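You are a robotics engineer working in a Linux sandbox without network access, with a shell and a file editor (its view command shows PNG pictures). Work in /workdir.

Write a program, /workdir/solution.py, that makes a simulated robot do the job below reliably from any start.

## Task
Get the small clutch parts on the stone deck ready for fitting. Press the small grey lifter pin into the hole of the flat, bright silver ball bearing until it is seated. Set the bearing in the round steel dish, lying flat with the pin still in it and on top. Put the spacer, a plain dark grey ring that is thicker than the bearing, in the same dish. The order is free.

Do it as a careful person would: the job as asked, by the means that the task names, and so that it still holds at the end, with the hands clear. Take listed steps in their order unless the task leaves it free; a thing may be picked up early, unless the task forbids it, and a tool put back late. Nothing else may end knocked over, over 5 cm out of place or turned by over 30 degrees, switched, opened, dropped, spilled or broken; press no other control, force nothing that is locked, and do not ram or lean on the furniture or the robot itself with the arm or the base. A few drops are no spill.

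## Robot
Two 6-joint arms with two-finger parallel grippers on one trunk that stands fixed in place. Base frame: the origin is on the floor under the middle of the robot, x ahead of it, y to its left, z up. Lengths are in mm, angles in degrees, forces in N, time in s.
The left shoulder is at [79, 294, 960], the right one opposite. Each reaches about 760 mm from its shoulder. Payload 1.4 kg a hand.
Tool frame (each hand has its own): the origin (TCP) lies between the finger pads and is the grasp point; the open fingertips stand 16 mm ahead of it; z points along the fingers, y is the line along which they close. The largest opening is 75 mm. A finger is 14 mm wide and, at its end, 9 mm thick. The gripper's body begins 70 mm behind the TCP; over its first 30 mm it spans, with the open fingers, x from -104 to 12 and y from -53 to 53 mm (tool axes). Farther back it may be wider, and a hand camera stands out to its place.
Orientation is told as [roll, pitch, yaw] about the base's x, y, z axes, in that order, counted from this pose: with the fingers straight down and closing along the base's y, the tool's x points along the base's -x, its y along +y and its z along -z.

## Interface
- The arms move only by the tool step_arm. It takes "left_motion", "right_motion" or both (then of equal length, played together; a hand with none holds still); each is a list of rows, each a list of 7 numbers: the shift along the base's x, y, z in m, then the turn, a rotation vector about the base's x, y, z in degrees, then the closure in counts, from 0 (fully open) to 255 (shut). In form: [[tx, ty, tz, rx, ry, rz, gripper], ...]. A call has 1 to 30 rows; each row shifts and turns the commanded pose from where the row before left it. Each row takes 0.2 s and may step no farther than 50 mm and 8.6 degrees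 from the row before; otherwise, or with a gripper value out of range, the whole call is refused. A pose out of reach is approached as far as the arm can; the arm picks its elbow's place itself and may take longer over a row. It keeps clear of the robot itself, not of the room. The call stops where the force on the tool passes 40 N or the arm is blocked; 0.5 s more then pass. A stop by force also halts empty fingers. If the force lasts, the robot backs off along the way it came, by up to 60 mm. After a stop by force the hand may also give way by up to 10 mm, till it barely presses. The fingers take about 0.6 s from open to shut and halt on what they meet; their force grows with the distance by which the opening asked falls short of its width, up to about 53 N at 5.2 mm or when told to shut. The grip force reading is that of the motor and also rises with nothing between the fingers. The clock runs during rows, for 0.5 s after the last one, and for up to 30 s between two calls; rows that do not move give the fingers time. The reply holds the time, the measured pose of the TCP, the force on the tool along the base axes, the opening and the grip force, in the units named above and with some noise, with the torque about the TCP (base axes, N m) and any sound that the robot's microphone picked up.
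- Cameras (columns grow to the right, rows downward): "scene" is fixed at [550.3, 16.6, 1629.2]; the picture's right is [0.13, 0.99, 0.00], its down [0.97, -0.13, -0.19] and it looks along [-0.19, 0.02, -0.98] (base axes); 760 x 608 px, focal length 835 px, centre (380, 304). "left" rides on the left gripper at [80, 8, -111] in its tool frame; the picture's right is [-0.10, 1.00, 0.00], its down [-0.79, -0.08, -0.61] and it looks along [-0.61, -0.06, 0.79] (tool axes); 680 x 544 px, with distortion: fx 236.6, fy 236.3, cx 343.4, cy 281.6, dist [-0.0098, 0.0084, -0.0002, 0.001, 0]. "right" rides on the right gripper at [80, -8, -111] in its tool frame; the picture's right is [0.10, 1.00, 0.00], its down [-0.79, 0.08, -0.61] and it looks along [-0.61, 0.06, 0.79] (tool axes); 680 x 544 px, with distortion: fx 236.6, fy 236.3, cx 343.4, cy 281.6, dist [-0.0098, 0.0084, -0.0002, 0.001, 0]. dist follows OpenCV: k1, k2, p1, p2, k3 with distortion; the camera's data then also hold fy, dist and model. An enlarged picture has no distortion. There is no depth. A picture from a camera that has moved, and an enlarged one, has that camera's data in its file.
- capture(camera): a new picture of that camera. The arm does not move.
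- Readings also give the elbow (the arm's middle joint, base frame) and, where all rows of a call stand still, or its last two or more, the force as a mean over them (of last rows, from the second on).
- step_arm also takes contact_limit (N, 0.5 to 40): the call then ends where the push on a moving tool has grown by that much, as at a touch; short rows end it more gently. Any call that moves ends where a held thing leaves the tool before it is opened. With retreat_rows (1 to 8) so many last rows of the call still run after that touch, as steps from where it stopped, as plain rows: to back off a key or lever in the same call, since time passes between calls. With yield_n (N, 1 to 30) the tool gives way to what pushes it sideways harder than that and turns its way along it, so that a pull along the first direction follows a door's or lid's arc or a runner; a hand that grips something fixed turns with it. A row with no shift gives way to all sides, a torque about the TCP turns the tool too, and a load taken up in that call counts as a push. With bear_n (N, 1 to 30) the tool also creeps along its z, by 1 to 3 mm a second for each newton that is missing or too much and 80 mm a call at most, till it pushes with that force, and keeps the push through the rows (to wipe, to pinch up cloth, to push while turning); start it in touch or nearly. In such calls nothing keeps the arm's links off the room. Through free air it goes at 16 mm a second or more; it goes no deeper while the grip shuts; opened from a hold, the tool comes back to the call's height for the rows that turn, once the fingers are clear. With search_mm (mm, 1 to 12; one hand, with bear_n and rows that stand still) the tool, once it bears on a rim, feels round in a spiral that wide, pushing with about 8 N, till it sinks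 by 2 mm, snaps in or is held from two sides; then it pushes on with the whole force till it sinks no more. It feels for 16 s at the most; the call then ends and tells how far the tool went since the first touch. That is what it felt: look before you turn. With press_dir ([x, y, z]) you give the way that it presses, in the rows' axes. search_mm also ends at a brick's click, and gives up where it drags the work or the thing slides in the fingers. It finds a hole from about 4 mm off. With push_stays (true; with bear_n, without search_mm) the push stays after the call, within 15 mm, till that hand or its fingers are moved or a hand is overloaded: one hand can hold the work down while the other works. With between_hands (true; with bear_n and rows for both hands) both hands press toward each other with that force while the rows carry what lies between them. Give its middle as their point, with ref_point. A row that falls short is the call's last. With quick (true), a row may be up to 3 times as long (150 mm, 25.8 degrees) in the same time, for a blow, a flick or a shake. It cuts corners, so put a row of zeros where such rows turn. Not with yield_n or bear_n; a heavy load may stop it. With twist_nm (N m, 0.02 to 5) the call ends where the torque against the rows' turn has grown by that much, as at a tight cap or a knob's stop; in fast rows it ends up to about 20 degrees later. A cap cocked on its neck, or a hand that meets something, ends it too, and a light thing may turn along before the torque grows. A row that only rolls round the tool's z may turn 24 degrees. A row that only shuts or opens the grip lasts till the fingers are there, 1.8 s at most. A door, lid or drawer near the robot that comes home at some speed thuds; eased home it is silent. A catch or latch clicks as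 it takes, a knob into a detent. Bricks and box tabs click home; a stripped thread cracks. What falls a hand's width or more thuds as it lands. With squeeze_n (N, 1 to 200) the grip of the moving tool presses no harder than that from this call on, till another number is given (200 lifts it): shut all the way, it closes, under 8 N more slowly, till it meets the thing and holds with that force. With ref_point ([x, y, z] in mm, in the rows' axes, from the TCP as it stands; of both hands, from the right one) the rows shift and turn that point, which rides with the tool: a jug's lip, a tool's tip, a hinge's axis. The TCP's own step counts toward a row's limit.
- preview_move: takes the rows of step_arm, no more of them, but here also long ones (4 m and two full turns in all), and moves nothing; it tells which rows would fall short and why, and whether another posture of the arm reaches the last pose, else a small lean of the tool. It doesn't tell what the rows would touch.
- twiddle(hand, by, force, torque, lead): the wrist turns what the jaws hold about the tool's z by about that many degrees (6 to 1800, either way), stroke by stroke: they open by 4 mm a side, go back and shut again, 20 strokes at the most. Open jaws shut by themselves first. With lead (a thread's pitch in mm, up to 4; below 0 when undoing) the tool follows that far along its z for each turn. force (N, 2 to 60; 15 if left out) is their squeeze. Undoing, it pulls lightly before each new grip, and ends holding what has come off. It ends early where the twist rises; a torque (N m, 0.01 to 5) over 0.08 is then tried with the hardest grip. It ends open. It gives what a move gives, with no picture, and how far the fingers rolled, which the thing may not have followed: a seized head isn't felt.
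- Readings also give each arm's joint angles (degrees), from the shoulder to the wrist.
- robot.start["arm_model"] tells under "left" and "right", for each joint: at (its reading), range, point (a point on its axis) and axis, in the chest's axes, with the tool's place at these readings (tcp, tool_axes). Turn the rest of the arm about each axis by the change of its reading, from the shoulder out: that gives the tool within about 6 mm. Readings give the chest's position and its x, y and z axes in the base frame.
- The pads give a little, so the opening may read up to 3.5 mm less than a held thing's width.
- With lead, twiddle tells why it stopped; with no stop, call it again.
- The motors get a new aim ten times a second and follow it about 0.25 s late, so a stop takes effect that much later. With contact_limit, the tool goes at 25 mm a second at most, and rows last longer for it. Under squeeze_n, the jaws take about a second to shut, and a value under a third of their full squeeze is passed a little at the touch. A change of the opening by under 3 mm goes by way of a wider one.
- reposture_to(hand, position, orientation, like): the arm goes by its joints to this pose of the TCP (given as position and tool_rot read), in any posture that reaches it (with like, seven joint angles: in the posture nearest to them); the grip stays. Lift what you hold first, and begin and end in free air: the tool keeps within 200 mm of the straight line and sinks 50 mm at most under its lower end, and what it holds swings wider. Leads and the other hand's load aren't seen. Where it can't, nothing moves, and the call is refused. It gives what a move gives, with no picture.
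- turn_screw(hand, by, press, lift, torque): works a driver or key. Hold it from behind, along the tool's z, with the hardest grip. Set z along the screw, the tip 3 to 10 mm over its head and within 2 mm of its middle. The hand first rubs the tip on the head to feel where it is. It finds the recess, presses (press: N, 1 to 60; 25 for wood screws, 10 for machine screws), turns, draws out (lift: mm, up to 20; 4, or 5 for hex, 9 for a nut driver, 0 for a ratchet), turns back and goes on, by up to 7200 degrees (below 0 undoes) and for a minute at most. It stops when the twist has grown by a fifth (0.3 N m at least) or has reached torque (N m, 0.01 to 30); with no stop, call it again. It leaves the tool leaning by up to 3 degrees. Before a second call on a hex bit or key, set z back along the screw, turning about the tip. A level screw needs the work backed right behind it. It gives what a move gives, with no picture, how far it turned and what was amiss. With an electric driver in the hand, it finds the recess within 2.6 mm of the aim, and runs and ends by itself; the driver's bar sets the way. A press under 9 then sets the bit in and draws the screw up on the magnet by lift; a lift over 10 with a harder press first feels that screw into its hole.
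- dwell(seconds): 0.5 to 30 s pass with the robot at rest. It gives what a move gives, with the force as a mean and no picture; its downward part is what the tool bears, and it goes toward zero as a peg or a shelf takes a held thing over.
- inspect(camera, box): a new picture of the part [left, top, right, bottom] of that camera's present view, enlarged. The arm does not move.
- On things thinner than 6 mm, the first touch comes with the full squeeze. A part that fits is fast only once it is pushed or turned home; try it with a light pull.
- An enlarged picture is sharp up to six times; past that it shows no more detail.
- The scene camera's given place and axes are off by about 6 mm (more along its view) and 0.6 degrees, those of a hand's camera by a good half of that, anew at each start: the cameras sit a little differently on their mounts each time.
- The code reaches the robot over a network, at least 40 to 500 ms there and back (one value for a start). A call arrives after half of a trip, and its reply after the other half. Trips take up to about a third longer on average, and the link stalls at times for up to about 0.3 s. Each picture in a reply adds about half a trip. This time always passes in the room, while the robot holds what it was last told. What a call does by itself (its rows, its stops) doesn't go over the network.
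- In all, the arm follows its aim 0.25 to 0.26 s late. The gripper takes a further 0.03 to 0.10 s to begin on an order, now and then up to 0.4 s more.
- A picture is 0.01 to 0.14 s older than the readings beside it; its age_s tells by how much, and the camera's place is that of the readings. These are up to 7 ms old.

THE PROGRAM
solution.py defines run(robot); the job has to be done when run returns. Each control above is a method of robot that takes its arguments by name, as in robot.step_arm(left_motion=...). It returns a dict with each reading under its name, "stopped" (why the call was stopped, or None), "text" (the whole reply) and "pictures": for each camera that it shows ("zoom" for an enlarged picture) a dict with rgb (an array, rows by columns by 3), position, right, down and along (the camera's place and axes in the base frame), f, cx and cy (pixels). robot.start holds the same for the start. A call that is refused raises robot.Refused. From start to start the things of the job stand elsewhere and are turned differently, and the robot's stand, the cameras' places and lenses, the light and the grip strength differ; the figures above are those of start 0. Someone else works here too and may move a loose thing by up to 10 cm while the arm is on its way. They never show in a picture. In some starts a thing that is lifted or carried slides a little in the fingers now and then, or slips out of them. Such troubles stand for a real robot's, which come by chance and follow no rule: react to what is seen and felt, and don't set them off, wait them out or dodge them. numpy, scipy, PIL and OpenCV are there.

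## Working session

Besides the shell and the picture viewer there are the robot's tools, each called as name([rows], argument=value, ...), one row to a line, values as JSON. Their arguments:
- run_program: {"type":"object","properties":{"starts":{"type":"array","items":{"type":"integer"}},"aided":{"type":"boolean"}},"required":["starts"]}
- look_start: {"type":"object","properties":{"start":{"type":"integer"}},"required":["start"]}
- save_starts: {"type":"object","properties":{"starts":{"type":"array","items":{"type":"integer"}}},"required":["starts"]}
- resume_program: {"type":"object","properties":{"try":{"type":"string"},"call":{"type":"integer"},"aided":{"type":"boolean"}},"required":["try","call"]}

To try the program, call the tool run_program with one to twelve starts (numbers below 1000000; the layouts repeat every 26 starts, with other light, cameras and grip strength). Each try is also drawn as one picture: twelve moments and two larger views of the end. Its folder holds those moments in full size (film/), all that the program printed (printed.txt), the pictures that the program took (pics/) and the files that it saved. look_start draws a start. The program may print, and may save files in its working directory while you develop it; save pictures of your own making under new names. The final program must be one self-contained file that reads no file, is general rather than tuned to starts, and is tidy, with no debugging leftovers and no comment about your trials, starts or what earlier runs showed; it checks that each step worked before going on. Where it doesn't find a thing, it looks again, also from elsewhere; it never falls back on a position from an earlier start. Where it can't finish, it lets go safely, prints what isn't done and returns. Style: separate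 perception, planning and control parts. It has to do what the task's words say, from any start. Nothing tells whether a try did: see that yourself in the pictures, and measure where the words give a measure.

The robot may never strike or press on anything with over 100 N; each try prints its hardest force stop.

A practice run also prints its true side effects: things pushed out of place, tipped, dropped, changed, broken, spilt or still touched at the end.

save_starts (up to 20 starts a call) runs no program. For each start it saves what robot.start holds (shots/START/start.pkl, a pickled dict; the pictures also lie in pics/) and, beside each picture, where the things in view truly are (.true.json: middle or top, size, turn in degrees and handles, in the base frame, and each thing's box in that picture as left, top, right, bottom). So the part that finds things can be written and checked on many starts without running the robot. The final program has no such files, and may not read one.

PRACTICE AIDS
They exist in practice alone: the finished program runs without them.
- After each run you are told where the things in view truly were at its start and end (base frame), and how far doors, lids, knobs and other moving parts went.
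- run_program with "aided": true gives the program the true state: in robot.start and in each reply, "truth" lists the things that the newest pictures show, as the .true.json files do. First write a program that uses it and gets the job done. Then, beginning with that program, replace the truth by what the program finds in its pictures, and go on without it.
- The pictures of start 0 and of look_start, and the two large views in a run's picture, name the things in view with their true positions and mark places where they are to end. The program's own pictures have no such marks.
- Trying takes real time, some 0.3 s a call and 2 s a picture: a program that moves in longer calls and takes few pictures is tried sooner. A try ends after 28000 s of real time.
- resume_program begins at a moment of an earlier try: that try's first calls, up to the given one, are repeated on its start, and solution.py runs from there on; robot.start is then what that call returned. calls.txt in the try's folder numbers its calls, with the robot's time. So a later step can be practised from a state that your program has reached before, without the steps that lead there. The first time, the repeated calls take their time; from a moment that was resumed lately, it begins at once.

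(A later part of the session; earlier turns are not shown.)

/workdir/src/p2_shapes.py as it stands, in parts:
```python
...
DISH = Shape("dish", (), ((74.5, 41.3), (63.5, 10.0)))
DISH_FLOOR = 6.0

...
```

```bash
cd /workdir && cat src/p4_kin.py src/p5_plan.py
```

```text
# ======================================================================================
# Planning: kinematics
# ======================================================================================

class Chain:
    """An arm's six joints, from the model that comes with the start."""

    JOINTS = [0, 1, 3, 4, 5, 6]
    WEIGHTS = np.array([1, 1, 1, 3.5, 3.5, 3.5])

    def __init__(self, start, hand):
        model = start["arm_model"][hand]
        chest = frame(start["chest position"])
        self.zero = np.array(model["at"])[self.JOINTS]
        self.low, self.high = np.array(model["range"])[self.JOINTS].T
        self.points = apply(chest, model["point"])[self.JOINTS]
        self.axes = unit(np.array(model["axis"])[self.JOINTS])
        tool_axes = Rotation.from_matrix(np.array(model["tool_axes"]).T).as_matrix()
        self.tool = chest @ frame(model["tcp"], tool_axes)
        self.foot = self.points[0]
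        self.wrist = apply(inverse(self.tool), self.points[3])
        self.stretch = np.linalg.norm(np.diff(self.points[1:4], axis=0), axis=1).sum()

    def pose_and_slopes(self, joints):
        """The tool's pose, and its step for a degree of each joint."""
        pose, axes, points = np.eye(4), [], []
        for axis, point, angle in zip(self.axes, self.points, joints - self.zero):
            axes.append(pose[:3, :3] @ axis)
            points.append(apply(pose, point))
            rotation = turn(axis * angle)
            pose = pose @ frame(point - rotation @ point, rotation)
        pose = pose @ self.tool
        return pose, np.hstack([np.radians(np.cross(axes, pose[:3, 3] - points)), axes]).T

    def pose(self, joints):
        return self.pose_and_slopes(joints)[0]

    def solve(self, goal, joints, rounds=40):
        """Joint angles near the given ones for that pose, and by how much they miss it."""
        for _ in range(rounds):
            pose, slopes = self.pose_and_slopes(joints)
            miss = difference(goal, pose) * self.WEIGHTS
            if np.linalg.norm(miss) < 0.005:
                break
            slopes = slopes * self.WEIGHTS[:, None]
            step = np.linalg.solve(slopes.T @ slopes + 0.002 * np.eye(6), slopes.T @ miss)
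            joints = np.clip(joints + step * min(1, 12 / np.abs(step).max()), self.low, self.high)
            joints[2] = max(joints[2], 18)
        return joints, np.linalg.norm(miss)

    def reaches(self, goal, spare):
        """Whether the tool gets to the pose, and would if it were so many mm farther out."""
        outward = heading_of(goal[:3, 3] - self.foot)
        goal = frame(spare * level(outward)) @ goal
        if np.linalg.norm(apply(goal, self.wrist) - self.points[1]) > self.stretch + 45:
            return False
        roll = (heading_of(np.cross(goal[:3, 1], UP)) - outward + 180) % 360 - 180
        side = self.axes[0, 2]
        joints, miss = self.solve(goal, np.array([side * outward, 40, 90, 20, 90, -side * roll]), 15)
        return miss < 1 and np.all((joints > self.low + 7) & (joints < self.high - 7))


def hand_axes(heading, lean):
    """Fingers down, closing level, and leaning by so many degrees toward that heading."""
    return turn([0, 0, heading]) @ turn([0, -lean, 0]) @ FINGERS_DOWN



# ======================================================================================
# Planning: grips, room for the hand, and routes
# ======================================================================================

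LEANS = (22, 26, 18, 30, 14, 34, 38, 42, 46, 50)
SWINGS = (0, 15, -15, 30, -30, 50, -50, 75, -75, 100, -100)
RELAY_COST = 60


def tips_at(point, heading, lean):
    """The tool's pose with the lower corner of the fingertips just short of a point."""
    side = 1 if lean >= 0 else -1
    axes = hand_axes(heading, lean)
    short = side * 7 * np.exp(-abs(lean) / 22)
    return frame(point - short * level(heading) - axes @ [6.5 * side, 0, 15.7], axes)


def grip_pose(thing, heading, lean):
    """A standing thing is gripped from any heading, a lying one square to its axis."""
    if thing.stands:
        return tips_at(thing.foot + thing.shape.grip[1] * UP, heading, lean)
    waist = thing.foot + thing.shape.waist * thing.axis
    along = heading_of(thing.axis)
    heading = along if heading_gap(along, heading) < 90 else along + 180
    return tips_at(waist - min(7, waist[2] - thing.bottom - 2) * UP, heading, lean)


def width_of(thing):
    return 2 * (thing.shape.grip[0] if thing.stands else thing.shape.radius)


def lean_for(held):
    """The lean at which a thing, given in the tool's frame, is upright."""
    return np.degrees(np.arctan2(-held.axis[0], -held.axis[2]))


def put_pose(held, spot, heading, lean=None):
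    """The tool's pose that sets a held thing on a spot: upright, unless a lean is given."""
    axes = hand_axes(heading, lean_for(held) if lean is None else lean)
    if lean is None:
        axes = turn(np.degrees(np.cross(axes @ held.axis, UP))) @ axes
    thing = held.moved_by(frame(np.zeros(3), axes))
    tips = min((axes @ [x, 0, 15.7])[2] for x in (-6.5, 6.5))
    return frame(spot - [*thing.middle[:2], min(thing.bottom, tips - 0.5)], axes)


def hand_points(gap):
    """Points all over the fingers, the gripper's body, the wrist and the camera."""
    points = []
    for z in (16, 8, 0, -10, -20, -30, -42, -52, -62, -80, -100):
        far, thick = (np.interp(-z, (-16, 0, 20, 42, 62), v)
                      for v in ((-7, -20, -40, -60, -104), (3, 6, 12, 22, 31)))
        outer = max(gap / 2 + thick, 50 if z < -62 else 0)
        points += [(x, y, z) for x in np.linspace(7, far, int(2 - far / 12))
                   for y in (gap / 2, -gap / 2, outer, -outer)]
    points += [(x, y, z) for z in range(-120, -250, -30) for x in (-90, -45, 0) for y in (-40, 40)]
    points += [(x, 0, -117) for x in range(10, 80, 12)]
    points += [(x, y, z) for x, z in ((72, -118), (85, -103), (102, -122), (87, -137))
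               for y in (-20, -7, 7, 20)]
    return np.array(points, float)


class Room:
    """What the hand has to keep clear of, and where there is space to put things down."""

    def __init__(self, scene, things, front):
        self.scene, self.things, self.front = scene, things, front
        self.clutter = clutter_in(scene, things.values())

    def from_dish(self, points):
        (rim, top), (floor, low) = DISH.rims
        out = np.linalg.norm(points[:, :2] - self.things[DISH].foot[:2], axis=1)
        height = points[:, 2] - DECK
        inside = np.minimum(np.interp(height, (low, top), (floor, rim - 3)) - out, 99)
        return np.where(height > top, np.hypot(out - rim, height - top),
                        np.maximum(inside, out - rim))

    def from_parts(self, points, without):
        distance = np.full(len(points), 99.0)
        for shape, thing in self.things.items():
            if shape is not DISH and shape not in without:
                radius = shape.radius + (0 if thing.stands else 3)
                out = np.linalg.norm(points[:, :2] - thing.middle[:2], axis=1) - radius
                distance = np.minimum(distance, np.maximum(out, points[:, 2] - thing.top))
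        return distance

    def from_clutter(self, points):
        eye = self.scene.eye
        cells = eye + (points - eye) * (eye[2] - DECK) / (eye[2] - points[:, 2:])
        rows, columns = np.clip(cells[:, :2] - GRID_CORNER, 0, GRID_SHAPE - 1).astype(int).T
        return np.where(points[:, 2] < DECK + 190, self.clutter[rows, columns], 99)

    def crowding(self, pose, hand, without, watched=None):
        """A cost for how tight it is round the hand, and for a blocked view of a point."""
        points = apply(pose, hand)
        firm = min(self.from_dish(points).min(), points[hand[:, 2] < -10, 2].min() - DECK)
        if firm < 3:
            return np.inf
        cost = (6 * max(0, 12 - firm) + 6 * max(0, 9 - self.from_parts(points, without).min())
                + 4 * max(0, 20 - self.from_clutter(points).min()))
        if watched is not None:
            sight = np.linspace(watched, apply(pose, [80, 0, -111]), 40)
            cost += 8 * max(0, 6 - self.from_dish(sight).min())
            cost += 2 * max(0, 6 - self.from_parts(sight, without).min())
        return cost

    def lift_for(self, start, goal, hand, held):
        """How far over two poses the hand and its load pass clear from one to the other."""
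        rim = [held.shape.radius * level(a) for a in range(0, 360, 45)]
        body = np.vstack([hand, apply(held.pose, rim)])
        step = difference(goal, start)
        way = np.vstack([apply(nudged(start, share * step), body) for share in np.linspace(0, 1, 40)])
        for lift in range(22, 90, 4):
            points = way + lift * UP
            if min(self.from_dish(points).min(), self.from_parts(points, [held.shape]).min()) > 13:
                break
        return lift

    def dish_spots(self, shape):
        """Places on the dish's floor, as (cost, spot), that leave room for a second part."""
        spots = [surface_at(self.things[DISH].foot, self.things[DISH]) + radius * level(heading)
                 for radius in (24, 34) for heading in range(0, 360, 30)]
        gaps = self.from_parts(np.array(spots), [shape]) - shape.radius
        return [(2 * max(0, 16 - gap) + apart(spot, self.things[DISH].foot) - 24, spot)
                for spot, gap in zip(spots, gaps) if gap > 5]

    def deck_spots(self, shape, cost_of, count):
        """Free places on the deck, well apart: those with the least cost_of(places)."""
        spots = GRID[::10, ::10].reshape(-1, 3)
        spots = spots[(spots[:, 0] > self.front + 28) & (np.abs(spots[:, 1]) < 330)]
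        spots = spots[(self.from_parts(spots, [shape]) > 42) & (self.from_clutter(spots) > 60)
                      & (np.linalg.norm(spots - self.things[DISH].foot, axis=1) > 122)]
        costs = cost_of(spots) + 40 * ~self.scene.shows(self.scene.pixels(spots), 25)
        chosen = []
        for spot in spots[np.argsort(costs)]:
            if len(chosen) < count and all(apart(spot, other) > 35 for other in chosen):
                chosen.append(spot)
        return chosen


@dataclass
class Choice:
    """Where and how the hand takes a thing or puts it down."""

    cost: float
    spot: np.ndarray
    heading: float
    lean: float = None


@dataclass
class Route:
    cost: float
    arm: object
    pick: Choice
    put: Choice


def lean_cost(lean):
    return abs(lean - 22) + 3 * max(0, lean - 34)


def cheapest(arm, options, crowding):
    """The best of (choice, pose) that the arm reaches; crowding(choice, pose) adds to the cost."""
    best = None
    for choice, pose in sorted(options, key=lambda option: option[0].cost):
        if best is not None and choice.cost >= best.cost:
            break
        cost = choice.cost + crowding(choice, pose)
        if cost < (np.inf if best is None else best.cost) and arm.reaches(pose):
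            best = replace(choice, cost=cost)
    return best


def best_pick(room, arm, thing, lean):
    outward = arm.heading_to(thing.middle)
    headings = ([outward + swing for swing in SWINGS] if thing.stands
                else [heading_of(thing.axis), heading_of(-thing.axis)])
    options = [(Choice(0.4 * heading_gap(heading, outward), thing.foot, heading, lean),
                grip_pose(thing, heading, lean)) for heading in headings]
    hand = hand_points(width_of(thing) + 17)
    return cheapest(arm, options, lambda _, pose: room.crowding(pose, hand, [thing.shape], thing.middle))


def best_put(room, arm, held, goals, lean=None, onto=None):
    """The best of the goals (cost, spot) for a held thing; onto is a part that it is to meet."""
    options = []
    for cost, spot in goals:
        for swing in SWINGS:
            heading = arm.heading_to(spot) + swing
            options.append((Choice(cost + 0.4 * abs(swing), spot, heading, lean),
                            put_pose(held, spot, heading, lean)))
    hand = hand_points(2 * held.shape.grip[0] + 14)
    return cheapest(arm, options, lambda choice, pose: room.crowding(
        pose, hand, [held.shape, onto], choice.spot + 8 * UP if onto else None))


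def best_route(room, arms, thing, goals, onto=None):
    """The arm, the grip and the goal by which a standing thing is moved best, or None."""
    best = None
    for lean in LEANS:
        for arm in arms:
            if not goals or best is not None and lean_cost(lean) + min(g[0] for g in goals) >= best.cost:
                continue
            pick = best_pick(room, arm, thing, lean)
            if pick is None:
                continue
            held = thing.moved_by(inverse(grip_pose(thing, pick.heading, lean)))
            put = best_put(room, arm, held, goals, onto=onto)
            if put is not None and (best is None or lean_cost(lean) + pick.cost + put.cost < best.cost):
                best = Route(lean_cost(lean) + pick.cost + put.cost, arm, pick, put)
    return best


def relay_goals(room, arms, thing, partner, route_from):
    """Places on the deck from which the job goes on well, with what route_from(spot) costs.

    They are sought within easy reach of the arm that is nearest to the partner.
    """
    def beyond(spots, point, radius):
        foot = min((arm.chain.foot for arm in arms), key=lambda foot: apart(foot, point))
        return np.maximum(np.linalg.norm(spots[:, :2] - foot[:2], axis=1) - radius, 0)

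    def cost_of(spots):
        return (beyond(spots, partner.foot, 530) + 0.5 * beyond(spots, thing.foot, 550)
                + 0.05 * np.linalg.norm(spots - on_deck(thing.foot), axis=1))

    routes = [(route_from(spot), spot) for spot in room.deck_spots(thing.shape, cost_of, 5)]
    return [(RELAY_COST + route.cost + 0.03 * apart(spot, thing.foot), spot)
            for route, spot in routes if route is not None]


def relays_to_dish(room, arms, thing):
    return relay_goals(room, arms, thing, room.things[DISH], lambda spot: best_route(
        room, arms, resting(thing.shape, spot), room.dish_spots(thing.shape)))


def seat_in(bearing):
    return [(0, bearing.foot + 1.0 * UP)]


def first_of(*routes):
    return min((route for route in routes if route is not None),
               key=lambda route: route.cost, default=None)
```

```bash
cd /workdir && cat src/p6_arm.py debug.py mk.sh logs.py dbg.py mont.py
```

```text
# ======================================================================================
# Control: one arm
# ======================================================================================

class Arm:
    """An arm that is moved by its true pose in the deck map's frame.

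    The joints' readings have offsets, which the hand camera measures against the map. The
    joints also stop short of their aim, by a lag that friction sets for each direction.
    """

    FRICTION = np.array([0.15, 0.6, 0.22, 0.12, 0.08, 0.1])
    OFFSET_SPREAD = np.array([1, 1, 1, 3, 3, 3, 6, 6, 3])
    FULL_GAP = 75.0

    def __init__(self, robot, hand):
        self.robot, self.hand = robot, hand
        self.chain = Chain(robot.start, hand)
        self.read(robot.start)
        self.aim = self.joints.copy()
        self.closure = 0
        self.sag = np.zeros(6)
        self.offsets = np.zeros(6)
        self.anchor = np.eye(4)
        self.sightings = []
        camera = View(robot.start["pictures"][hand]).pose
        self.mount = inverse(self.chain.pose(self.joints)) @ camera
        self.held = None    # the thing between the fingers, in the tool's frame

    def read(self, reply):
        """Takes in a reply. The joint angles are sharpened by the finer tool pose."""
        name = self.hand + "_"
        joints = np.array(reply[name + "joint angles"])[Chain.JOINTS]
        axes = Rotation.from_euler("xyz", reply[name + "tool_rot"], degrees=True).as_matrix()
        pose, slopes = self.chain.pose_and_slopes(joints)
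        miss = difference(frame(reply[name + "position"], axes @ FINGERS_DOWN), pose)
        weights = np.array([0.5, 0.5, 0.5, 1, 1, 1])
        slopes = slopes * weights[:, None]
        self.joints = joints + np.linalg.solve(slopes.T @ slopes + np.eye(6),
                                               slopes.T @ (miss * weights))
        self.gap = reply[name + "finger_gap"]
        self.reply = reply

    @property
    def pose(self):
        return self.anchor @ self.chain.pose(self.joints + self.offsets)

    @property
    def eye(self):
        return Eye(self.robot, self.hand, self.pose @ self.mount)

    def heading_to(self, point):
        return heading_of(point - self.chain.foot)

    def reaches(self, goal, spare=10):
        return self.chain.reaches(inverse(self.anchor) @ goal, spare)

    def miss(self, goal):
        return np.linalg.norm(goal[:3, 3] - self.pose[:3, 3])

    def calibrate_mount(self):
        """Corrects the camera's place on the hand by where the open fingers show."""
        view = self.eye.close_up(apply(self.pose, [6, 0, 0]), self.gap + 55)
        fingers, share = fingers_in(view.seen_from(self.mount), self.gap)
        if share > 0.7:
            self.mount = inverse(fingers) @ self.mount
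        return share > 0.7

    def calibrate(self, camera):
        """Fits the joint offsets to the camera poses seen, and the anchor to the newest."""
        self.sightings = self.sightings[-11:] + [(self.joints.copy(), camera)]
        to_tool = inverse(self.mount)

        def misses(x):
            steps = [difference(seen @ to_tool, frame(x[6:]) @ self.chain.pose(joints + x[:6]))
                     / [1, 1, 1, 0.25, 0.25, 0.25] for joints, seen in self.sightings]
            return np.concatenate(steps + [x / self.OFFSET_SPREAD])

        self.offsets = least_squares(misses, np.r_[self.offsets, 0, 0, 0], max_nfev=6).x[:6]
        self.anchor = camera @ to_tool @ inverse(self.chain.pose(self.joints + self.offsets))

    def step(self, steps, **options):
        """One call of step_arm. Returns why it was stopped, or None."""
        rows = [[*(step[:3] / 1000).tolist(), *step[3:].tolist(), self.closure] for step in steps]
        self.read(self.robot.step_arm(**{self.hand + "_motion": rows}, **options))
        stopped = self.reply["stopped"] or ("out of reach" if "out of reach" in self.reply["text"]
                                            else None)
        if stopped:
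            self.aim = self.joints.copy()
        return stopped

    def send(self, aims, **options):
        """Plays joint aims as rows of the tool."""
        steps, pose = [], self.chain.pose(self.aim)
        for aim in aims:
            step = difference(self.chain.pose(aim), pose)
            parts = 1 + int(max(np.linalg.norm(step[:3]) / 48, np.linalg.norm(step[3:]) / 8.3))
            steps += [step / parts] * parts
            pose = nudged(pose, step)
        for first in range(0, len(steps), 30):
            stopped = self.step(steps[first:first + 30], **options)
            if stopped:
                raise Trouble("the %s arm was stopped: %s" % (self.hand, stopped))
        self.aim = aims[-1].copy()

    def move(self, goal, speed, free=True):
        """A straight move that starts and ends gently, each joint's aim ahead by its lag.

        The speed is in mm/s. What a move through free air falls short by teaches the sag.
        """
        start = self.pose
        step = difference(goal, start)
        length = max(np.linalg.norm(step[:3]), 5 * np.linalg.norm(step[3:]))
        count = max(4, int(np.ceil(1.3 * length / (0.2 * speed))))
        path = [self.joints + self.offsets]
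        for share in (1 - np.cos(np.pi * np.arange(1, count + 1) / count)) / 2:
            pose = inverse(self.anchor) @ nudged(start, share * step)
            joints, miss = self.chain.solve(pose, path[-1])
            path.append(joints)
        if miss > 4:
            raise Trouble("a pose is out of the %s arm's reach" % self.hand)
        path = np.array(path) - self.offsets
        travel = np.diff(path, axis=0)
        way = np.sign(travel) * np.clip(np.abs(travel).sum(axis=0) / 0.15, 0, 1)
        aims = path + self.sag + self.FRICTION * np.vstack([way[0], way])
        self.send([*aims, aims[-1]])
        if free:
            self.sag += 0.5 * np.clip(path[-1] - self.joints, -1.5, 1.5)

    def settle(self, goal, tolerance, tries=5):
        """Moves to a pose close by, and again while the joints stick too far off it."""
        for _ in range(tries):
            self.move(goal, 25)
            if self.miss(goal) < tolerance:
                return

    def open_to(self, gap):
        self.closure = int(round(np.clip(255 * (1 - gap / self.FULL_GAP), 0, 255)))
        self.send([self.aim] * 4)

    def press(self, force):
        """Feels for a hole under the held thing and presses it in. Tells if it snapped home."""
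        self.step([np.zeros(6)] * 5, bear_n=force, search_mm=4, press_dir=[0, 0, -1])
        self.aim = self.joints.copy()
        return "snap" in self.reply["text"].partition("heard:")[2].partition("\n")[0]


# ---- development logging
import pickle, time, functools
np.set_printoptions(precision=1,suppress=True,linewidth=200)
LOG=[]; LAST={}
def keep(tag,v,extra=None): LOG.append((tag,v.pose,v.focal,v.centre,v.distortion,cv2.imencode('.jpg',v.rgb.astype(np.uint8),[cv2.IMWRITE_JPEG_QUALITY,97])[1].ravel(),extra))
def short(x):
    if isinstance(x,Thing): return f"<{x.shape.name[:14]} {x.foot} t{x.tilt:.0f} s{x.share:.2f}>"
    if isinstance(x,Arm): return x.hand
    if isinstance(x,Shape): return x.name
    if isinstance(x,Choice): return f"[c{x.cost:.0f} {x.spot} h{x.heading:.0f} l{x.lean}]"
    if isinstance(x,Route): return f"R(c{x.cost:.0f} {x.arm.hand} {short(x.pick)} {short(x.put)})"
    if isinstance(x,np.ndarray): return str(x[:3,3]) if x.shape==(4,4) else str(x) if x.size<7 else '.'
    if isinstance(x,(int,float,str,bool,np.bool_,np.floating)) or x is None: return f"{x:.1f}" if isinstance(x,float) else str(x)
    return '.'
def now(): return f"{LAST.get('t',0):6.1f}"
def trace(owner,name,before=False,after=None):
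    f=owner[name] if isinstance(owner,dict) else getattr(owner,name)
    def g(*a,**k):
        s=' '.join(t for t in map(short,a) if t!='.')
        if before: print(now(),name,s,flush=True)
        r=f(*a,**k)
        if not before or after: print(now(),'  ',name,'' if before else s,'->',short(r),after(r,*a) if after else '',flush=True)
        return r
    if isinstance(owner,dict): owner[name]=g
    else: setattr(owner,name,g)
def patch():
    G=globals()
    rd=Arm.read
    def read(self,reply):
        rd(self,reply); LAST['t']=reply['t']
        for l in reply.get('text','').split('\n'):
            if l.startswith(('heard','stopped')) or 'reach' in l or 'first touch' in l: print(now(),'    !!',self.hand,l)
    Arm.read=read
    for n in ('wide','close_up'):
        def mk(f):
            def g(self,*a):
                v=f(self,*a); LAST['view']=v; LAST['n']=LAST.get('n',0)+1; return v
            return g
        setattr(Eye,n,mk(getattr(Eye,n)))
    rec=G['recognise']
    def recognise(view,place):
        r=rec(view,place); keep('recognise',view,(place,r and (r.shape.name,r.pose,r.share))); return r
    G['recognise']=recognise
    bo=Finder.best_of
    def best_of(self,guesses,slack,level_only=True,fitted=3):
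        r=bo(self,guesses,slack,level_only,fitted)
        if not level_only: print(now(),'      held',r.shape.name,'d',difference(r.pose,guesses[len(guesses)//2].pose),f'lean {lean_for(r):.1f} s{r.share:.2f}'); keep('held',self.view,(r.shape.name,r.pose,r.share))
        return r
    Finder.best_of=best_of
    cp=DeckMap.camera_pose
    def camera_pose(self,view,rough):
        r=cp(self,view,rough); print(now(),'      fix',None if r is None else difference(r,view.pose),f'z {view.eye[2]-DECK:.0f} front {self.front:.0f}')
        if r is None: keep('nofix',view)
        return r
    DeckMap.camera_pose=camera_pose
    def after_see(r,w,arm,thing,within): keep('see',LAST['view'],(thing.shape.name,thing.pose,within,r and (r.pose,r.share))); return f'#{len(LOG)-1}'
    trace(G,'recognise',after=lambda r,*a:f'#{len(LOG)-1}'); trace(G,'find_dish')
    for n in ('survey','take','deliver','put_down','fit_pin','let_go','find_again','stand_up','drag'):
        if hasattr(Worker,n): trace(Worker,n,True)
    trace(Worker,'see',after=after_see); trace(Worker,'line_up',after=lambda r,w,arm,h:f"off {apply(arm.pose,arm.held.foot)-w.things[BEARING].foot}")
    trace(Worker,'press_home'); trace(Arm,'calibrate_mount'); trace(Room,'lift_for')
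    trace(Arm,'press',after=lambda r,arm,f:f"foot {apply(arm.pose,arm.held.foot)} F {arm.reply.get(arm.hand+'_mean force')}")
    ot=Arm.open_to
    def open_to(self,gap):
        ot(self,gap); print(now(),'      open_to',self.hand,round(gap),'gap',self.gap,'at',self.pose[:3,3],'corner z %.1f'%(min(apply(self.pose,[x,0,15.7])[2] for x in(-6.5,6.5))-DECK))
    Arm.open_to=open_to
    lw=Worker.lower
    def lower(self,arm,put):
        h=arm.held; print(now(),'   lower',short(put)); lw(self,arm,put)
    Worker.lower=lower
patch()
_run=run
def run(robot):
    t0=time.time()
    try: _run(robot)
    finally:
        pickle.dump(LOG,open('log.pkl','wb')); print('pictures',LAST.get('n'),'real',round(time.time()-t0))
cat src/p*.py "$@" > solution.py; python3 -c "import solution"
from solution import *
import pickle,glob
def load(run):
    out=[]
    for tag,pose,f,c,dist,rgb,extra in pickle.load(open(run+'/log.pkl','rb')):
        v=View.__new__(View); v.pose,v.focal,v.centre,v.distortion=pose,f,c,dist
        if isinstance(rgb,np.ndarray) and rgb.ndim==1: rgb=cv2.imdecode(rgb,1)
        v.rgb=rgb.astype(np.float32); v.shade=blur(np.log(v.rgb+12),.8); v.size=np.array(rgb.shape[1::-1]); out.append((tag,v,extra))
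    return out
def draw(view,outline,pose,size=320,label='',span=None,col=(255,0,0)):
    P,A=outline(pose); u,n=edge_pixels(view,pose,P,A)
    c=(u.max(0)+u.min(0))/2; w=span or (u.max(0)-u.min(0)).max()*1.35
    k=size/w; M=np.array([[k,0,size/2-k*c[0]],[0,k,size/2-k*c[1]]])
    im=cv2.warpAffine(view.rgb,M,(size,size),flags=cv2.INTER_CUBIC); im=np.clip(im*130/max(np.median(im),60),0,255).astype(np.uint8)
    for p in u@M[:,:2].T+M[:,2]: cv2.circle(im,(int(round(p[0]*8)),int(round(p[1]*8))),6,col,-1,cv2.LINE_AA,3)
    cv2.putText(im,label,(3,13),0,0.42,(255,255,0),1)
    return im
def sheet(ims,cols,out='pics/a.png'):
    ims=list(ims)
    while len(ims)%cols: ims.append(ims[0]*0)
    cv2.imwrite(out,np.vstack([np.hstack(ims[i:i+cols]) for i in range(0,len(ims),cols)])[...,::-1])
np.set_printoptions(precision=2,suppress=True,linewidth=170)
import sys,cv2,numpy as np
# usage: mont.py out cols width files...
out,cols,w=sys.argv[1],int(sys.argv[2]),int(sys.argv[3])
ims=[]
for f in sys.argv[4:]:
    im=cv2.imread(f); im=cv2.resize(im,(w,int(w*0.8)),interpolation=cv2.INTER_AREA)
    p=f.split('/'); cv2.putText(im,(p[-3][:12] if len(p)>2 else '')+' '+p[-1][:-4],(4,14),0,0.45,(0,255,255),1); ims.append(im)
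while len(ims)%cols: ims.append(ims[0]*0)
cv2.imwrite(out,np.vstack([np.hstack(ims[i:i+cols]) for i in range(0,len(ims),cols)]))
```

```bash
cd /workdir && cat src/p7_job.py
```

```text
# ======================================================================================
# Control: looking, taking, pressing and putting down
# ======================================================================================

class Worker:
    """Both arms and the cameras, with what has been seen on the deck."""

    def __init__(self, robot):
        self.arms = [Arm(robot, "left"), Arm(robot, "right")]
        self.scene = Eye(robot, "scene")
        self.map = None
        self.room = None
        self.things = {}
        self.seated = False

    # ---- getting about

    @staticmethod
    def drawn_in(arm, heading):
        """A pose near the shoulder, high over everything on the deck."""
        return frame(on_deck(arm.chain.foot + 310 * level(heading), 230), hand_axes(heading, 18))

    def park(self, arm):
        """Takes the hand up and aside, out of the scene camera's way."""
        parked = self.drawn_in(arm, 40 * np.sign(arm.chain.foot[1]))
        if arm.miss(parked) < 40:
            return
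        height = arm.pose[2, 3] - DECK
        if height < 75:
            arm.move(raised(arm.pose, 90 - height), 70)
        if height < 190:
            arm.move(self.drawn_in(arm, arm.heading_to(arm.pose[:3, 3])), 170)
        arm.move(parked, 190)

    def reach_out(self, arm, goal):
        """Brings an empty hand to a pose over the deck, straight out from the shoulder."""
        for other in self.arms:
            if other is not arm:
                self.park(other)
        if arm.pose[2, 3] < DECK + 190:
            self.park(arm)
        arm.move(self.drawn_in(arm, arm.heading_to(goal[:3, 3])), 190)
        arm.move(raised(goal, 30), 150)
        arm.move(goal, 50)

    # ---- looking

    def orient(self, arm):
        """Corrects the arm's pose by the deck's grain. Returns the picture, at that pose."""
        view = arm.eye.wide()
        camera = self.map.camera_pose(view, rough=not arm.sightings)
        if camera is not None:
            arm.calibrate(camera)
        return view.seen_from(arm.pose @ arm.mount)

    def get_ready(self):
        """Maps the deck, and finds out how each hand and its camera truly stand."""
        for arm in self.arms:
            self.park(arm)
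        self.map = DeckMap(self.scene.wide())
        for arm in self.arms:
            mounted = False
            for point, gap in (((520, 90), 50), ((540, 0), 40), ((500, 200), 60)):
                if not (mounted and arm.sightings):
                    point = on_deck(point * np.array([1, np.sign(arm.chain.foot[1])]), 120)
                    arm.open_to(gap)
                    self.reach_out(arm, tips_at(point, arm.heading_to(point), 22))
                    mounted = mounted or arm.calibrate_mount()
                    if mounted:
                        self.orient(arm)
            if not arm.sightings:
                raise Trouble("the %s hand's camera does not recognise the deck" % arm.hand)

    def gather(self, eye, view, found, enough, near=None):
        """Adds the parts that a camera shows to those found, until enough(found)."""
        places = blobs_in(view, found.get(DISH), 12)
        if near is not None:
            places = [place for place in places if apart(place, near) < 135]
        for place in places[:8]:
            if enough(found):
                return
            if all(apart(place, thing.middle) > 13 for shape, thing in found.items() if shape is not DISH):
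                thing = recognise(eye.close_up(place + 6 * UP, 75), place)
                if thing and (thing.shape not in found or thing.share > found[thing.shape].share):
                    found[thing.shape] = thing

    def survey(self):
        """Finds the dish and all parts: from above, and with the hand cameras if need be."""
        def complete(found):
            return DISH in found and SPACER in found and (FITTED in found or {PIN, BEARING} <= set(found))

        def take_in(eye, view):
            dish = found.get(DISH) or find_dish(view)
            if dish is not None:
                found[DISH] = dish
            self.gather(eye, view, found, complete)

        for arm in self.arms:
            self.park(arm)
        found, scene = {}, self.scene.wide()
        self.map.update(scene)
        take_in(self.scene, scene)
        left, right = self.arms
        for arm, point in ((right, (560, -160)), (left, (560, 160)), (right, (620, -20)),
                           (right, (500, -330)), (left, (500, 330))):
            if not complete(found):
                point = on_deck(point, 150)
                arm.open_to(arm.FULL_GAP)
                self.reach_out(arm, tips_at(point, arm.heading_to(point), 30))
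                view = self.orient(arm)
                take_in(arm.eye, view)
        if FITTED in found:
            found = {shape: thing for shape, thing in found.items() if shape not in (PIN, BEARING)}
        self.things = found
        if not complete(found):
            raise Trouble("not all things are to be found")
        self.room = Room(scene, found, self.map.front)

    def see(self, arm, thing, within):
        """The thing as the hand's camera shows it near its last place, or None."""
        view = arm.eye.close_up(thing.middle, 50 + 2 * within)
        seen = Finder(view, thing.middle, within).best_of(
            [thing], STANDING_SLACK if thing.stands else LYING_SLACK)
        return seen if seen.share > SURE - 0.08 else None

    def check_grip(self, arm, shapes=None):
        """Looks at what the hand holds, which may have slid or turned in the fingers."""
        held = arm.held
        if arm.gap < 3:
            raise Trouble("the %s has slipped out of the fingers" % held.shape.name)
        view = arm.eye.close_up(apply(arm.pose, held.middle), 65).seen_from(arm.mount)
        finder = Finder(view, held.middle, 10)
        seen = finder.best_of([held], HELD_SLACK, level_only=False)
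        if seen.share < SURE + 0.1:
            turned = [held.moved_by(frame([0, 0, 10], turn([0, angle, 0])) @ frame([0, 0, -10]))
                      for angle in range(-40, 41, 8)]
            seen = finder.best_of(turned, (5, 1, 5, 2, 6, 2), level_only=False)
        if seen.share > SURE - 0.1:
            arm.held = seen

    # ---- handling

    def take(self, arm, thing, pick):
        """Grips a thing, correcting the hand by sight on the way down."""
        def look(thing, within):
            seen = self.see(arm, thing, within)
            if seen is None:
                raise Trouble("the %s is not where it was" % thing.shape.name)
            return seen

        def grip(thing):
            return grip_pose(thing, pick.heading, pick.lean)

        arm.open_to(width_of(thing) + 17)
        self.reach_out(arm, raised(grip(thing), 55))
        self.orient(arm)
        thing = look(thing, 10)
        arm.settle(raised(grip(thing), 18), 2.0)
        self.orient(arm)
        thing = look(thing, 5)
        for _ in range(4):
            arm.settle(grip(thing), 1.3)
            thing = look(thing, 5)
            if arm.miss(grip(thing)) < 1.8:
                break
        arm.open_to(0)
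        arm.open_to(0)
        if not -4 < arm.gap - width_of(thing) < 1.5:
            raise Trouble("the fingers did not close on the %s as they should" % thing.shape.name)
        arm.held = (self.see(arm, thing, 5) or thing).moved_by(inverse(arm.pose))
        self.things.pop(thing.shape)

    def carry(self, arm, goal):
        """Lifts the held thing clear of all that is in the way and takes it over a pose."""
        start = raised(arm.pose, goal[2, 3] - arm.pose[2, 3])
        lift = self.room.lift_for(start, goal, hand_points(arm.gap), arm.held)
        if arm.pose[2, 3] < start[2, 3] + lift - 4:
            arm.move(raised(start, lift), 45)
        arm.move(raised(goal, lift), 90)

    def lower(self, arm, put):
        """Sets the held thing down on the spot under it, lets go and lifts the hand."""
        self.check_grip(arm)
        goal = put_pose(arm.held, put.spot, put.heading, put.lean)
        arm.settle(raised(goal, 9), 2.5)
        for depth in (1.0, 2.5, 4.0):
            arm.move(raised(goal, -depth), 12, free=False)
            if arm.pose[2, 3] < goal[2, 3] + 1.0:
                break
        if arm.pose[2, 3] > goal[2, 3] + 4.5:
            raise Trouble("the %s does not come down on its place" % arm.held.shape.name)
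        arm.held = None
        arm.open_to(arm.gap + 16)
        arm.move(raised(arm.pose, 60), 45)

    def put_down(self, arm, put):
        self.carry(arm, put_pose(arm.held, put.spot, put.heading, put.lean))
        self.orient(arm)
        self.lower(arm, put)

    def deliver(self, arm):
        """Puts the held thing in the dish, or on the deck for another grip to take it there."""
        for _ in range(3):
            put = best_put(self.room, arm, arm.held, self.room.dish_spots(arm.held.shape))
            if put is None or put.cost > RELAY_COST:
                relays = relays_to_dish(self.room, self.arms, arm.held.moved_by(arm.pose))
                relay = best_put(self.room, arm, arm.held, relays)
                if relay is not None and (put is None or relay.cost < put.cost):
                    return self.put_down(arm, relay)
            if put is None:
                raise Trouble("there is no place in reach for the %s" % arm.held.shape.name)
            self.carry(arm, put_pose(arm.held, put.spot, put.heading))
            dish = find_dish(self.orient(arm)) or find_dish(self.scene.wide())
            if dish is None:
                raise Trouble("the dish is not where it was")
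            if apart(dish.foot, self.things[DISH].foot) < 6:
                return self.lower(arm, put)
            shift = frame(dish.foot - self.things[DISH].foot)
            self.things.update({shape: thing.moved_by(shift) for shape, thing in self.things.items()
                                if in_dish(thing.middle, self.things[DISH])})
        raise Trouble("the dish does not stay in its place")

    def bring_pin_over_bearing(self, arm):
        """Carries the pin over the bearing, also if that has been moved. Returns the heading."""
        for _ in range(4):
            bearing = self.things[BEARING]
            put = best_put(self.room, arm, arm.held, seat_in(bearing), onto=BEARING)
            if put is None or not bearing.stands:
                raise Trouble("the pin cannot be brought over the bearing in this grip")
            self.carry(arm, raised(put_pose(arm.held, put.spot, put.heading), 0))
            view = self.orient(arm)
            seen = self.see(arm, bearing, 8)
            if seen is not None:
                self.things[BEARING] = seen
                return put.heading
            self.find_again(arm, view, BEARING)
        raise Trouble("the bearing does not stay in its place")

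    def find_again(self, arm, view, shape):
        """Looks round for a part that has gone from its place, without moving the arm."""
        found = {other: thing for other, thing in self.things.items() if other is not shape}
        near = self.things[shape].foot
        self.gather(self.scene, self.scene.wide(), found, lambda found: shape in found, near)
        self.gather(arm.eye, view, found, lambda found: shape in found, near)
        if shape not in found:
            raise Trouble("the %s is not where it was" % shape.name)
        self.things[shape] = found[shape]

    def line_up(self, arm, heading):
        """Brings the pin's end just over the bearing's hole. Tells if the bearing is still there."""
        self.check_grip(arm)
        if abs(lean_for(arm.held) - 28) > 28:
            raise Trouble("the pin has turned in the fingers")
        for attempt in range(5):
            goal = put_pose(arm.held, self.things[BEARING].foot + 11.5 * UP, heading)
            if attempt and arm.miss(goal) < 2.5 and apart(goal[:3, 3], arm.pose[:3, 3]) < 0.9:
                break
            arm.settle(goal, 0.9)
            bearing = self.see(arm, self.things[BEARING], 5)
            if bearing is None:
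                return False
            self.things[BEARING] = bearing
        return True

    def press_home(self, arm):
        """Presses the held pin down, then lifts it to see whether the bearing comes along."""
        floor = surface_at(arm.pose[:3, 3], self.things[DISH])[2]
        for force in (20, 30):
            self.seated = arm.press(force) or self.seated
            if self.seated or apply(arm.pose, arm.held.foot)[2] > floor + 6.5:
                break
        arm.move(raised(arm.pose, 22), 25)
        sunk = 1.0 if arm.held.shape is PIN else 0.0
        arm.held = Thing(FITTED, arm.held.pose @ frame(-sunk * UP))
        view = arm.eye.close_up(apply(arm.pose, arm.held.middle), 65).seen_from(arm.mount)
        finder = Finder(view, arm.held.middle, 8)
        fitted = finder.best_of([arm.held], HELD_SLACK, level_only=False)
        pin = finder.best_of([Thing(PIN, arm.held.pose @ frame(UP))], HELD_SLACK, level_only=False)
        if fitted.share > max(SURE - 0.05, pin.share - 0.18):
            arm.held = fitted
            self.things.pop(BEARING, None)
            return True
        arm.held, self.seated = pin, False
        return False

    def fit_pin(self, route):
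        arm = route.arm
        self.take(arm, self.things[PIN], route.pick)
        for _ in range(6):
            if self.line_up(arm, self.bring_pin_over_bearing(arm)) and self.press_home(arm):
                return self.deliver(arm)
        raise Trouble("the pin does not go into the bearing")

    def let_go(self):
        """After trouble: sets down whatever is still held, and opens the hands."""
        for arm in self.arms:
            if arm.held is not None and arm.gap > 3:
                here = on_deck(apply(arm.pose, arm.held.middle))
                spots = self.room.deck_spots(
                    arm.held.shape, lambda spots: np.linalg.norm(spots - here, axis=1)
                    + np.maximum(np.linalg.norm(spots - on_deck(arm.chain.foot), axis=1) - 530, 0), 8)
                put = best_put(self.room, arm, arm.held, list(enumerate(spots)))
                if put is not None:
                    self.put_down(arm, put)
            arm.held = None
            if arm.closure == 255:
                arm.open_to(arm.gap + 16)


# ======================================================================================
# The job
# ======================================================================================

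def still_to_do(worker):
    """What the last survey showed to be undone."""
    things, dish = worker.things, worker.things.get(DISH)
    spacer, fitted = things.get(SPACER), things.get(FITTED)
    undone = []
    if spacer is None or not in_dish(spacer.middle, dish):
        undone.append("the spacer is not in the dish")
    if fitted is None or not worker.seated:
        undone.append("the pin is not seated in the bearing")
    if fitted is None or not (fitted.stands and in_dish(fitted.middle, dish)):
        undone.append("the bearing does not lie flat in the dish with the pin on top")
    return undone


def move_to_dish(worker, thing):
    room, arms = worker.room, worker.arms
    route = best_route(room, arms, thing, room.dish_spots(thing.shape))
    if route is None or route.cost > RELAY_COST:
        route = first_of(route, best_route(room, arms, thing, relays_to_dish(room, arms, thing)))
    if route is None:
        raise Trouble("the %s is out of reach" % thing.shape.name)
    worker.take(route.arm, thing, route.pick)
    if thing.shape is FITTED and not worker.seated and not worker.press_home(route.arm):
        raise Trouble("the pin was loose in the bearing")
    worker.deliver(route.arm)


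def join_pin_and_bearing(worker):
    room, arms = worker.room, worker.arms
    pin, bearing = worker.things[PIN], worker.things[BEARING]
    direct = best_route(room, arms, pin, seat_in(bearing), onto=BEARING)
    if direct is not None and direct.cost < RELAY_COST:
        return worker.fit_pin(direct)
    goals = relay_goals(room, arms, bearing, pin, lambda spot: best_route(
        room, arms, pin, seat_in(resting(BEARING, spot)), onto=BEARING))
    route = first_of(direct, best_route(room, arms, bearing, goals))
    if route is None:
        raise Trouble("the pin or the bearing is out of reach")
    if route is direct:
        return worker.fit_pin(direct)
    worker.take(route.arm, bearing, route.pick)
    worker.put_down(route.arm, route.put)


def next_step(worker):
    things = worker.things
    if not in_dish(things[SPACER].middle, things[DISH]):
        move_to_dish(worker, things[SPACER])
    elif FITTED in things:
        move_to_dish(worker, things[FITTED])
    else:
        join_pin_and_bearing(worker)


def run(robot):
    worker = Worker(robot)
    worker.get_ready()
    for _ in range(12):
        try:
            worker.survey()
            if not still_to_do(worker):
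                print("Done: the bearing with its pin, and the spacer, are in the dish.")
                return
            next_step(worker)
        except Trouble as trouble:
            print("Trouble: %s." % trouble)
            worker.let_go()
    print("Not done: %s." % "; ".join(still_to_do(worker)))
```

```bash
cd /workdir && ls runs/015_start0 runs/015_start1 && cat shots/0/pics/000_scene.true.json 2>/dev/null | head -120; ls shots/0 shots/0/pics
```

```text
runs/015_start0:
calls.txt
film
film.png
log.pkl
pics
printed.txt
solution.py

runs/015_start1:
calls.txt
film
film.png
log.pkl
pics
printed.txt
solution.py
{"time_s": 0.0, "things": [{"name": "clutch release bearing", "centre": [460.0, -123.0, 724.0], "size": [28.0, 26.0, 8.0], "yaw": -48.0, "tilt": 0, "foot_top_z": [720.0, 728.0], "box": [228, 396, 255, 422]}, {"name": "steel parts dish", "centre": [523.0, 166.0, 741.0], "size": [150.0, 146.0, 42.0], "yaw": -120.0, "tilt": 0, "foot_top_z": [720.0, 762.0], "box": [449, 357, 595, 505]}, {"name": "spacer ring", "centre": [566.0, 5.0, 727.0], "size": [30.0, 26.0, 14.0], "yaw": -31.0, "tilt": 0, "foot_top_z": [720.0, 734.0], "box": [358, 478, 387, 507]}, {"name": "clutch lifter pin", "centre": [540.0, -130.0, 731.0], "size": [19.0, 19.0, 22.0], "yaw": -90.0, "tilt": 0, "foot_top_z": [720.0, 742.0], "box": [233, 476, 251, 494]}]}shots/0:
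pics
start.pkl

shots/0/pics:
000_left.json
000_left.png
000_left.true.json
000_right.json
000_right.png
000_right.true.json
000_scene.json
000_scene.png
000_scene.true.json
```

```bash
cd /workdir && head -90 runs/015_start1/printed.txt
```

```text
  11.1       open_to left 50 gap 50.0 at [297.9 498.8 945.9] corner z 208.9
  20.9    calibrate_mount left -> True 
  20.9       fix [ -7.7 -13.2  -0.1   2.   -0.4   1.4] z 212 front 416
  26.7       open_to right 50 gap 49.7 at [ 295.7 -498.9  950.5] corner z 213.5
  44.0    calibrate_mount right -> True 
  44.0       fix [-3.5 -9.8 -0.7 -0.6  0.3  1.5] z 212 front 416
  44.0 survey 
  54.4    find_dish  -> <dish [569. 173. 720.] t0 s0.74> 
  54.4    recognise [539.  16. 720.] -> <bearing [538.4  16.4 720. ] t0 s0.72> #0
  54.4    recognise [ 770. -106.  720.] -> None #1
  54.4    recognise [ 536. -188.  720.] -> <pin [ 534.8 -185.1  720. ] t0 s0.70> #2
  54.4    recognise [639. -41. 720.] -> <spacer [635.5 -38.7 719.9] t0 s0.92> #3
  54.4 take left <spacer [635.5 -38.7 719.9] t0 s0.92> [c0 [635.5 -38.7 719.9] h-30 l46]
  68.4       open_to left 47 gap 46.9 at [294.2 498.4 950.1] corner z 213.1
  79.8       fix [-0.2  2.  -0.1  0.4  0.2  0. ] z 93 front 416
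  79.8    see left <spacer [635.5 -38.7 719.9] t0 s0.92> 10 -> <spacer [636.1 -39.4 719.6] t0 s0.90> #4
  85.9       fix [ 1.6  2.   0.3 -0.   0.   0.1] z 53 front 416
  85.9    see left <spacer [636.1 -39.4 719.6] t0 s0.90> 5 -> <spacer [636.2 -39.1 719.6] t0 s0.81> #5
  92.7    see left <spacer [636.2 -39.1 719.6] t0 s0.81> 5 -> <spacer [636.1 -39.  719.8] t0 s0.79> #6
  95.4       open_to left 0 gap 24.7 at [630.1 -35.2 738.6] corner z 3.1
  97.2       open_to left 0 gap 24.7 at [630.2 -35.3 738.5] corner z 2.9
Trouble: the fingers did not close on the spacer as they should.
  97.2 let_go 
 100.0       open_to left 41 gap 40.8 at [630.6 -34.7 738.9] corner z 3.4
 100.0 survey 
 111.4    find_dish  -> <dish [569. 173. 720.] t0 s0.75> 
 111.4    recognise [539.  16. 720.] -> <bearing [538.4  16.4 720. ] t0 s0.73> #7
 111.4    recognise [ 770. -106.  720.] -> None #8
 111.4    recognise [ 537. -187.  720.] -> <pin [ 534.8 -185.2  720. ] t0 s0.66> #9
 111.4    recognise [640. -42. 720.] -> <spacer [636.8 -39.7 719.9] t0 s0.91> #10
 111.4 take left <spacer [636.8 -39.7 719.9] t0 s0.91> [c0 [636.8 -39.7 719.9] h-30 l46]
 128.0       open_to left 47 gap 47.0 at [295.8 497.3 948. ] corner z 211.1
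 139.5       fix [-0.4  0.3 -0.5  0.1 -0.   0.1] z 94 front 416
 139.5    see left <spacer [636.8 -39.7 719.9] t0 s0.91> 10 -> <spacer [637.4 -40.  719.5] t0 s0.92> #11
 152.5       fix [ 0.1 -0.4  0.1  0.   0.  -0.1] z 53 front 416
 152.5    see left <spacer [637.4 -40.  719.5] t0 s0.92> 5 -> <spacer [637.6 -40.3 719.5] t0 s0.83> #12
 157.2    see left <spacer [637.6 -40.3 719.5] t0 s0.83> 5 -> <spacer [637.9 -38.8 719.2] t0 s0.80> #13
 160.0       open_to left 0 gap 24.9 at [632.2 -36.7 740.4] corner z 4.9
 161.8       open_to left 0 gap 24.9 at [632.2 -36.7 740.4] corner z 4.9
Trouble: the fingers did not close on the spacer as they should.
 161.8 let_go 
 165.2       open_to left 41 gap 41.0 at [632.3 -36.8 740.9] corner z 5.4
 165.2 survey 
 176.7    find_dish  -> <dish [569. 173. 720.] t0 s0.74> 
 176.7    recognise [539.  16. 720.] -> <bearing [538.4  16.4 720. ] t0 s0.72> #14
 176.7    recognise [ 770. -106.  720.] -> None #15
 176.7    recognise [ 536. -188.  720.] -> <pin [ 534.8 -185.2  720. ] t0 s0.70> #16
 176.7    recognise [640. -43. 720.] -> <spacer [636.4 -41.1 719.9] t0 s0.91> #17
 176.7 take left <spacer [636.4 -41.1 719.9] t0 s0.91> [c0 [636.4 -41.1 719.9] h-31 l46]
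 192.8       open_to left 47 gap 46.7 at [295.9 497.5 948.7] corner z 211.8
 204.3       fix [-1.3 -2.  -0.1 -0.  -0.1 -0.1] z 91 front 416
 204.3    see left <spacer [636.4 -41.1 719.9] t0 s0.91> 10 -> <spacer [637.  -41.7 719.6] t0 s0.90> #18
 210.4       fix [ 0.3  0.   0.3 -0.1  0.1 -0.2] z 54 front 416
 210.4    see left <spacer [637.  -41.7 719.6] t0 s0.90> 5 -> <spacer [637.1 -41.8 719.6] t0 s0.82> #19
 224.2    see left <spacer [637.1 -41.8 719.6] t0 s0.82> 5 -> <spacer [636.3 -42.5 719.6] t0 s0.79> #20
 229.3    see left <spacer [636.3 -42.5 719.6] t0 s0.79> 5 -> <spacer [638.4 -44.3 719.9] t0 s0.74> #21
 236.8    see left <spacer [638.4 -44.3 719.9] t0 s0.74> 5 -> <spacer [636.8 -42.6 720.3] t0 s0.79> #22
 244.2    see left <spacer [636.8 -42.6 720.3] t0 s0.79> 5 -> <spacer [636.7 -42.7 720.5] t0 s0.81> #23
 247.0       open_to left 0 gap 24.9 at [629.9 -38.6 738.9] corner z 3.3
 248.8       open_to left 0 gap 24.9 at [630.  -38.6 739. ] corner z 3.4
Trouble: the fingers did not close on the spacer as they should.
 248.8 let_go 
 250.8       open_to left 41 gap 40.8 at [630.  -38.6 739.1] corner z 3.5
 250.8 survey 
 262.2    find_dish  -> <dish [569. 173. 720.] t0 s0.75> 
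 262.2    recognise [539.  16. 720.] -> <bearing [538.4  16.4 720. ] t0 s0.71> #24
 262.2    recognise [ 770. -106.  720.] -> None #25
 262.2    recognise [ 536. -188.  720.] -> <pin [ 534.8 -185.2  720. ] t0 s0.68> #26
 262.2    recognise [640. -43. 720.] -> <spacer [636.5 -41.1 719.9] t0 s0.93> #27
 262.2 take left <spacer [636.5 -41.1 719.9] t0 s0.93> [c0 [636.5 -41.1 719.9] h-31 l46]
 277.1       open_to left 47 gap 47.1 at [295.9 498.2 948.9] corner z 211.9
 288.6       fix [ 0.4  1.3 -0.2  0.  -0.1  0.4] z 94 front 416
 288.6    see left <spacer [636.5 -41.1 719.9] t0 s0.93> 10 -> <spacer [637.1 -41.6 719.8] t0 s0.89> #28
 297.1       fix [0.6 0.8 0.1 0.  0.  0. ] z 53 front 416
 297.1    see left <spacer [637.1 -41.6 719.8] t0 s0.89> 5 -> <spacer [637.3 -41.6 719.7] t0 s0.82> #29
 310.6    see left <spacer [637.3 -41.6 719.7] t0 s0.82> 5 -> <spacer [639.9 -42.5 720.2] t0 s0.77> #30
 322.4    see left <spacer [639.9 -42.5 720.2] t0 s0.77> 5 -> <spacer [638.  -40.  719.3] t0 s0.80> #31
 334.0    see left <spacer [638.  -40.  719.3] t0 s0.80> 5 -> <spacer [640.5 -41.6 720.2] t0 s0.72> #32
 341.2    see left <spacer [640.5 -41.6 720.2] t0 s0.72> 5 -> <spacer [638.9 -39.3 720.3] t0 s0.79> #33
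 343.9       open_to left 0 gap 24.9 at [633.6 -37.5 738.8] corner z 3.3
 345.7       open_to left 0 gap 24.9 at [633.8 -37.5 738.9] corner z 3.3
Trouble: the fingers did not close on the spacer as they should.
 345.7 let_go 
 347.7       open_to left 41 gap 41.0 at [634.7 -38.2 741.5] corner z 6.0
 347.7 survey 
 359.1    find_dish  -> <dish [569. 173. 720.] t0 s0.74> 
 359.1    recognise [539.  16. 720.] -> <bearing [538.4  16.4 720. ] t0 s0.72> #34
 359.1    recognise [ 770. -106.  720.] -> None #35
 359.1    recognise [639. -42. 720.] -> <spacer [635.2 -41.7 719.9] t0 s0.91> #36
 359.1    recognise [ 536. -188.  720.] -> <pin [ 534.8 -185.2  720. ] t0 s0.67> #37
```

```bash
cd /workdir && sed -i 's/^DISH_FLOOR = 6.0/DISH_FLOOR = 10.0/' src/p2_shapes.py && sed -i 's/if not -4 < arm.gap - width_of(thing) < 1.5:/if not 0.7 * width_of(thing) - 2 < arm.gap < width_of(thing) + 2:/; s/for _ in range(12):/for _ in range(6):/' src/p7_job.py && sh mk.sh debug.py
```

```text
(no output)
```

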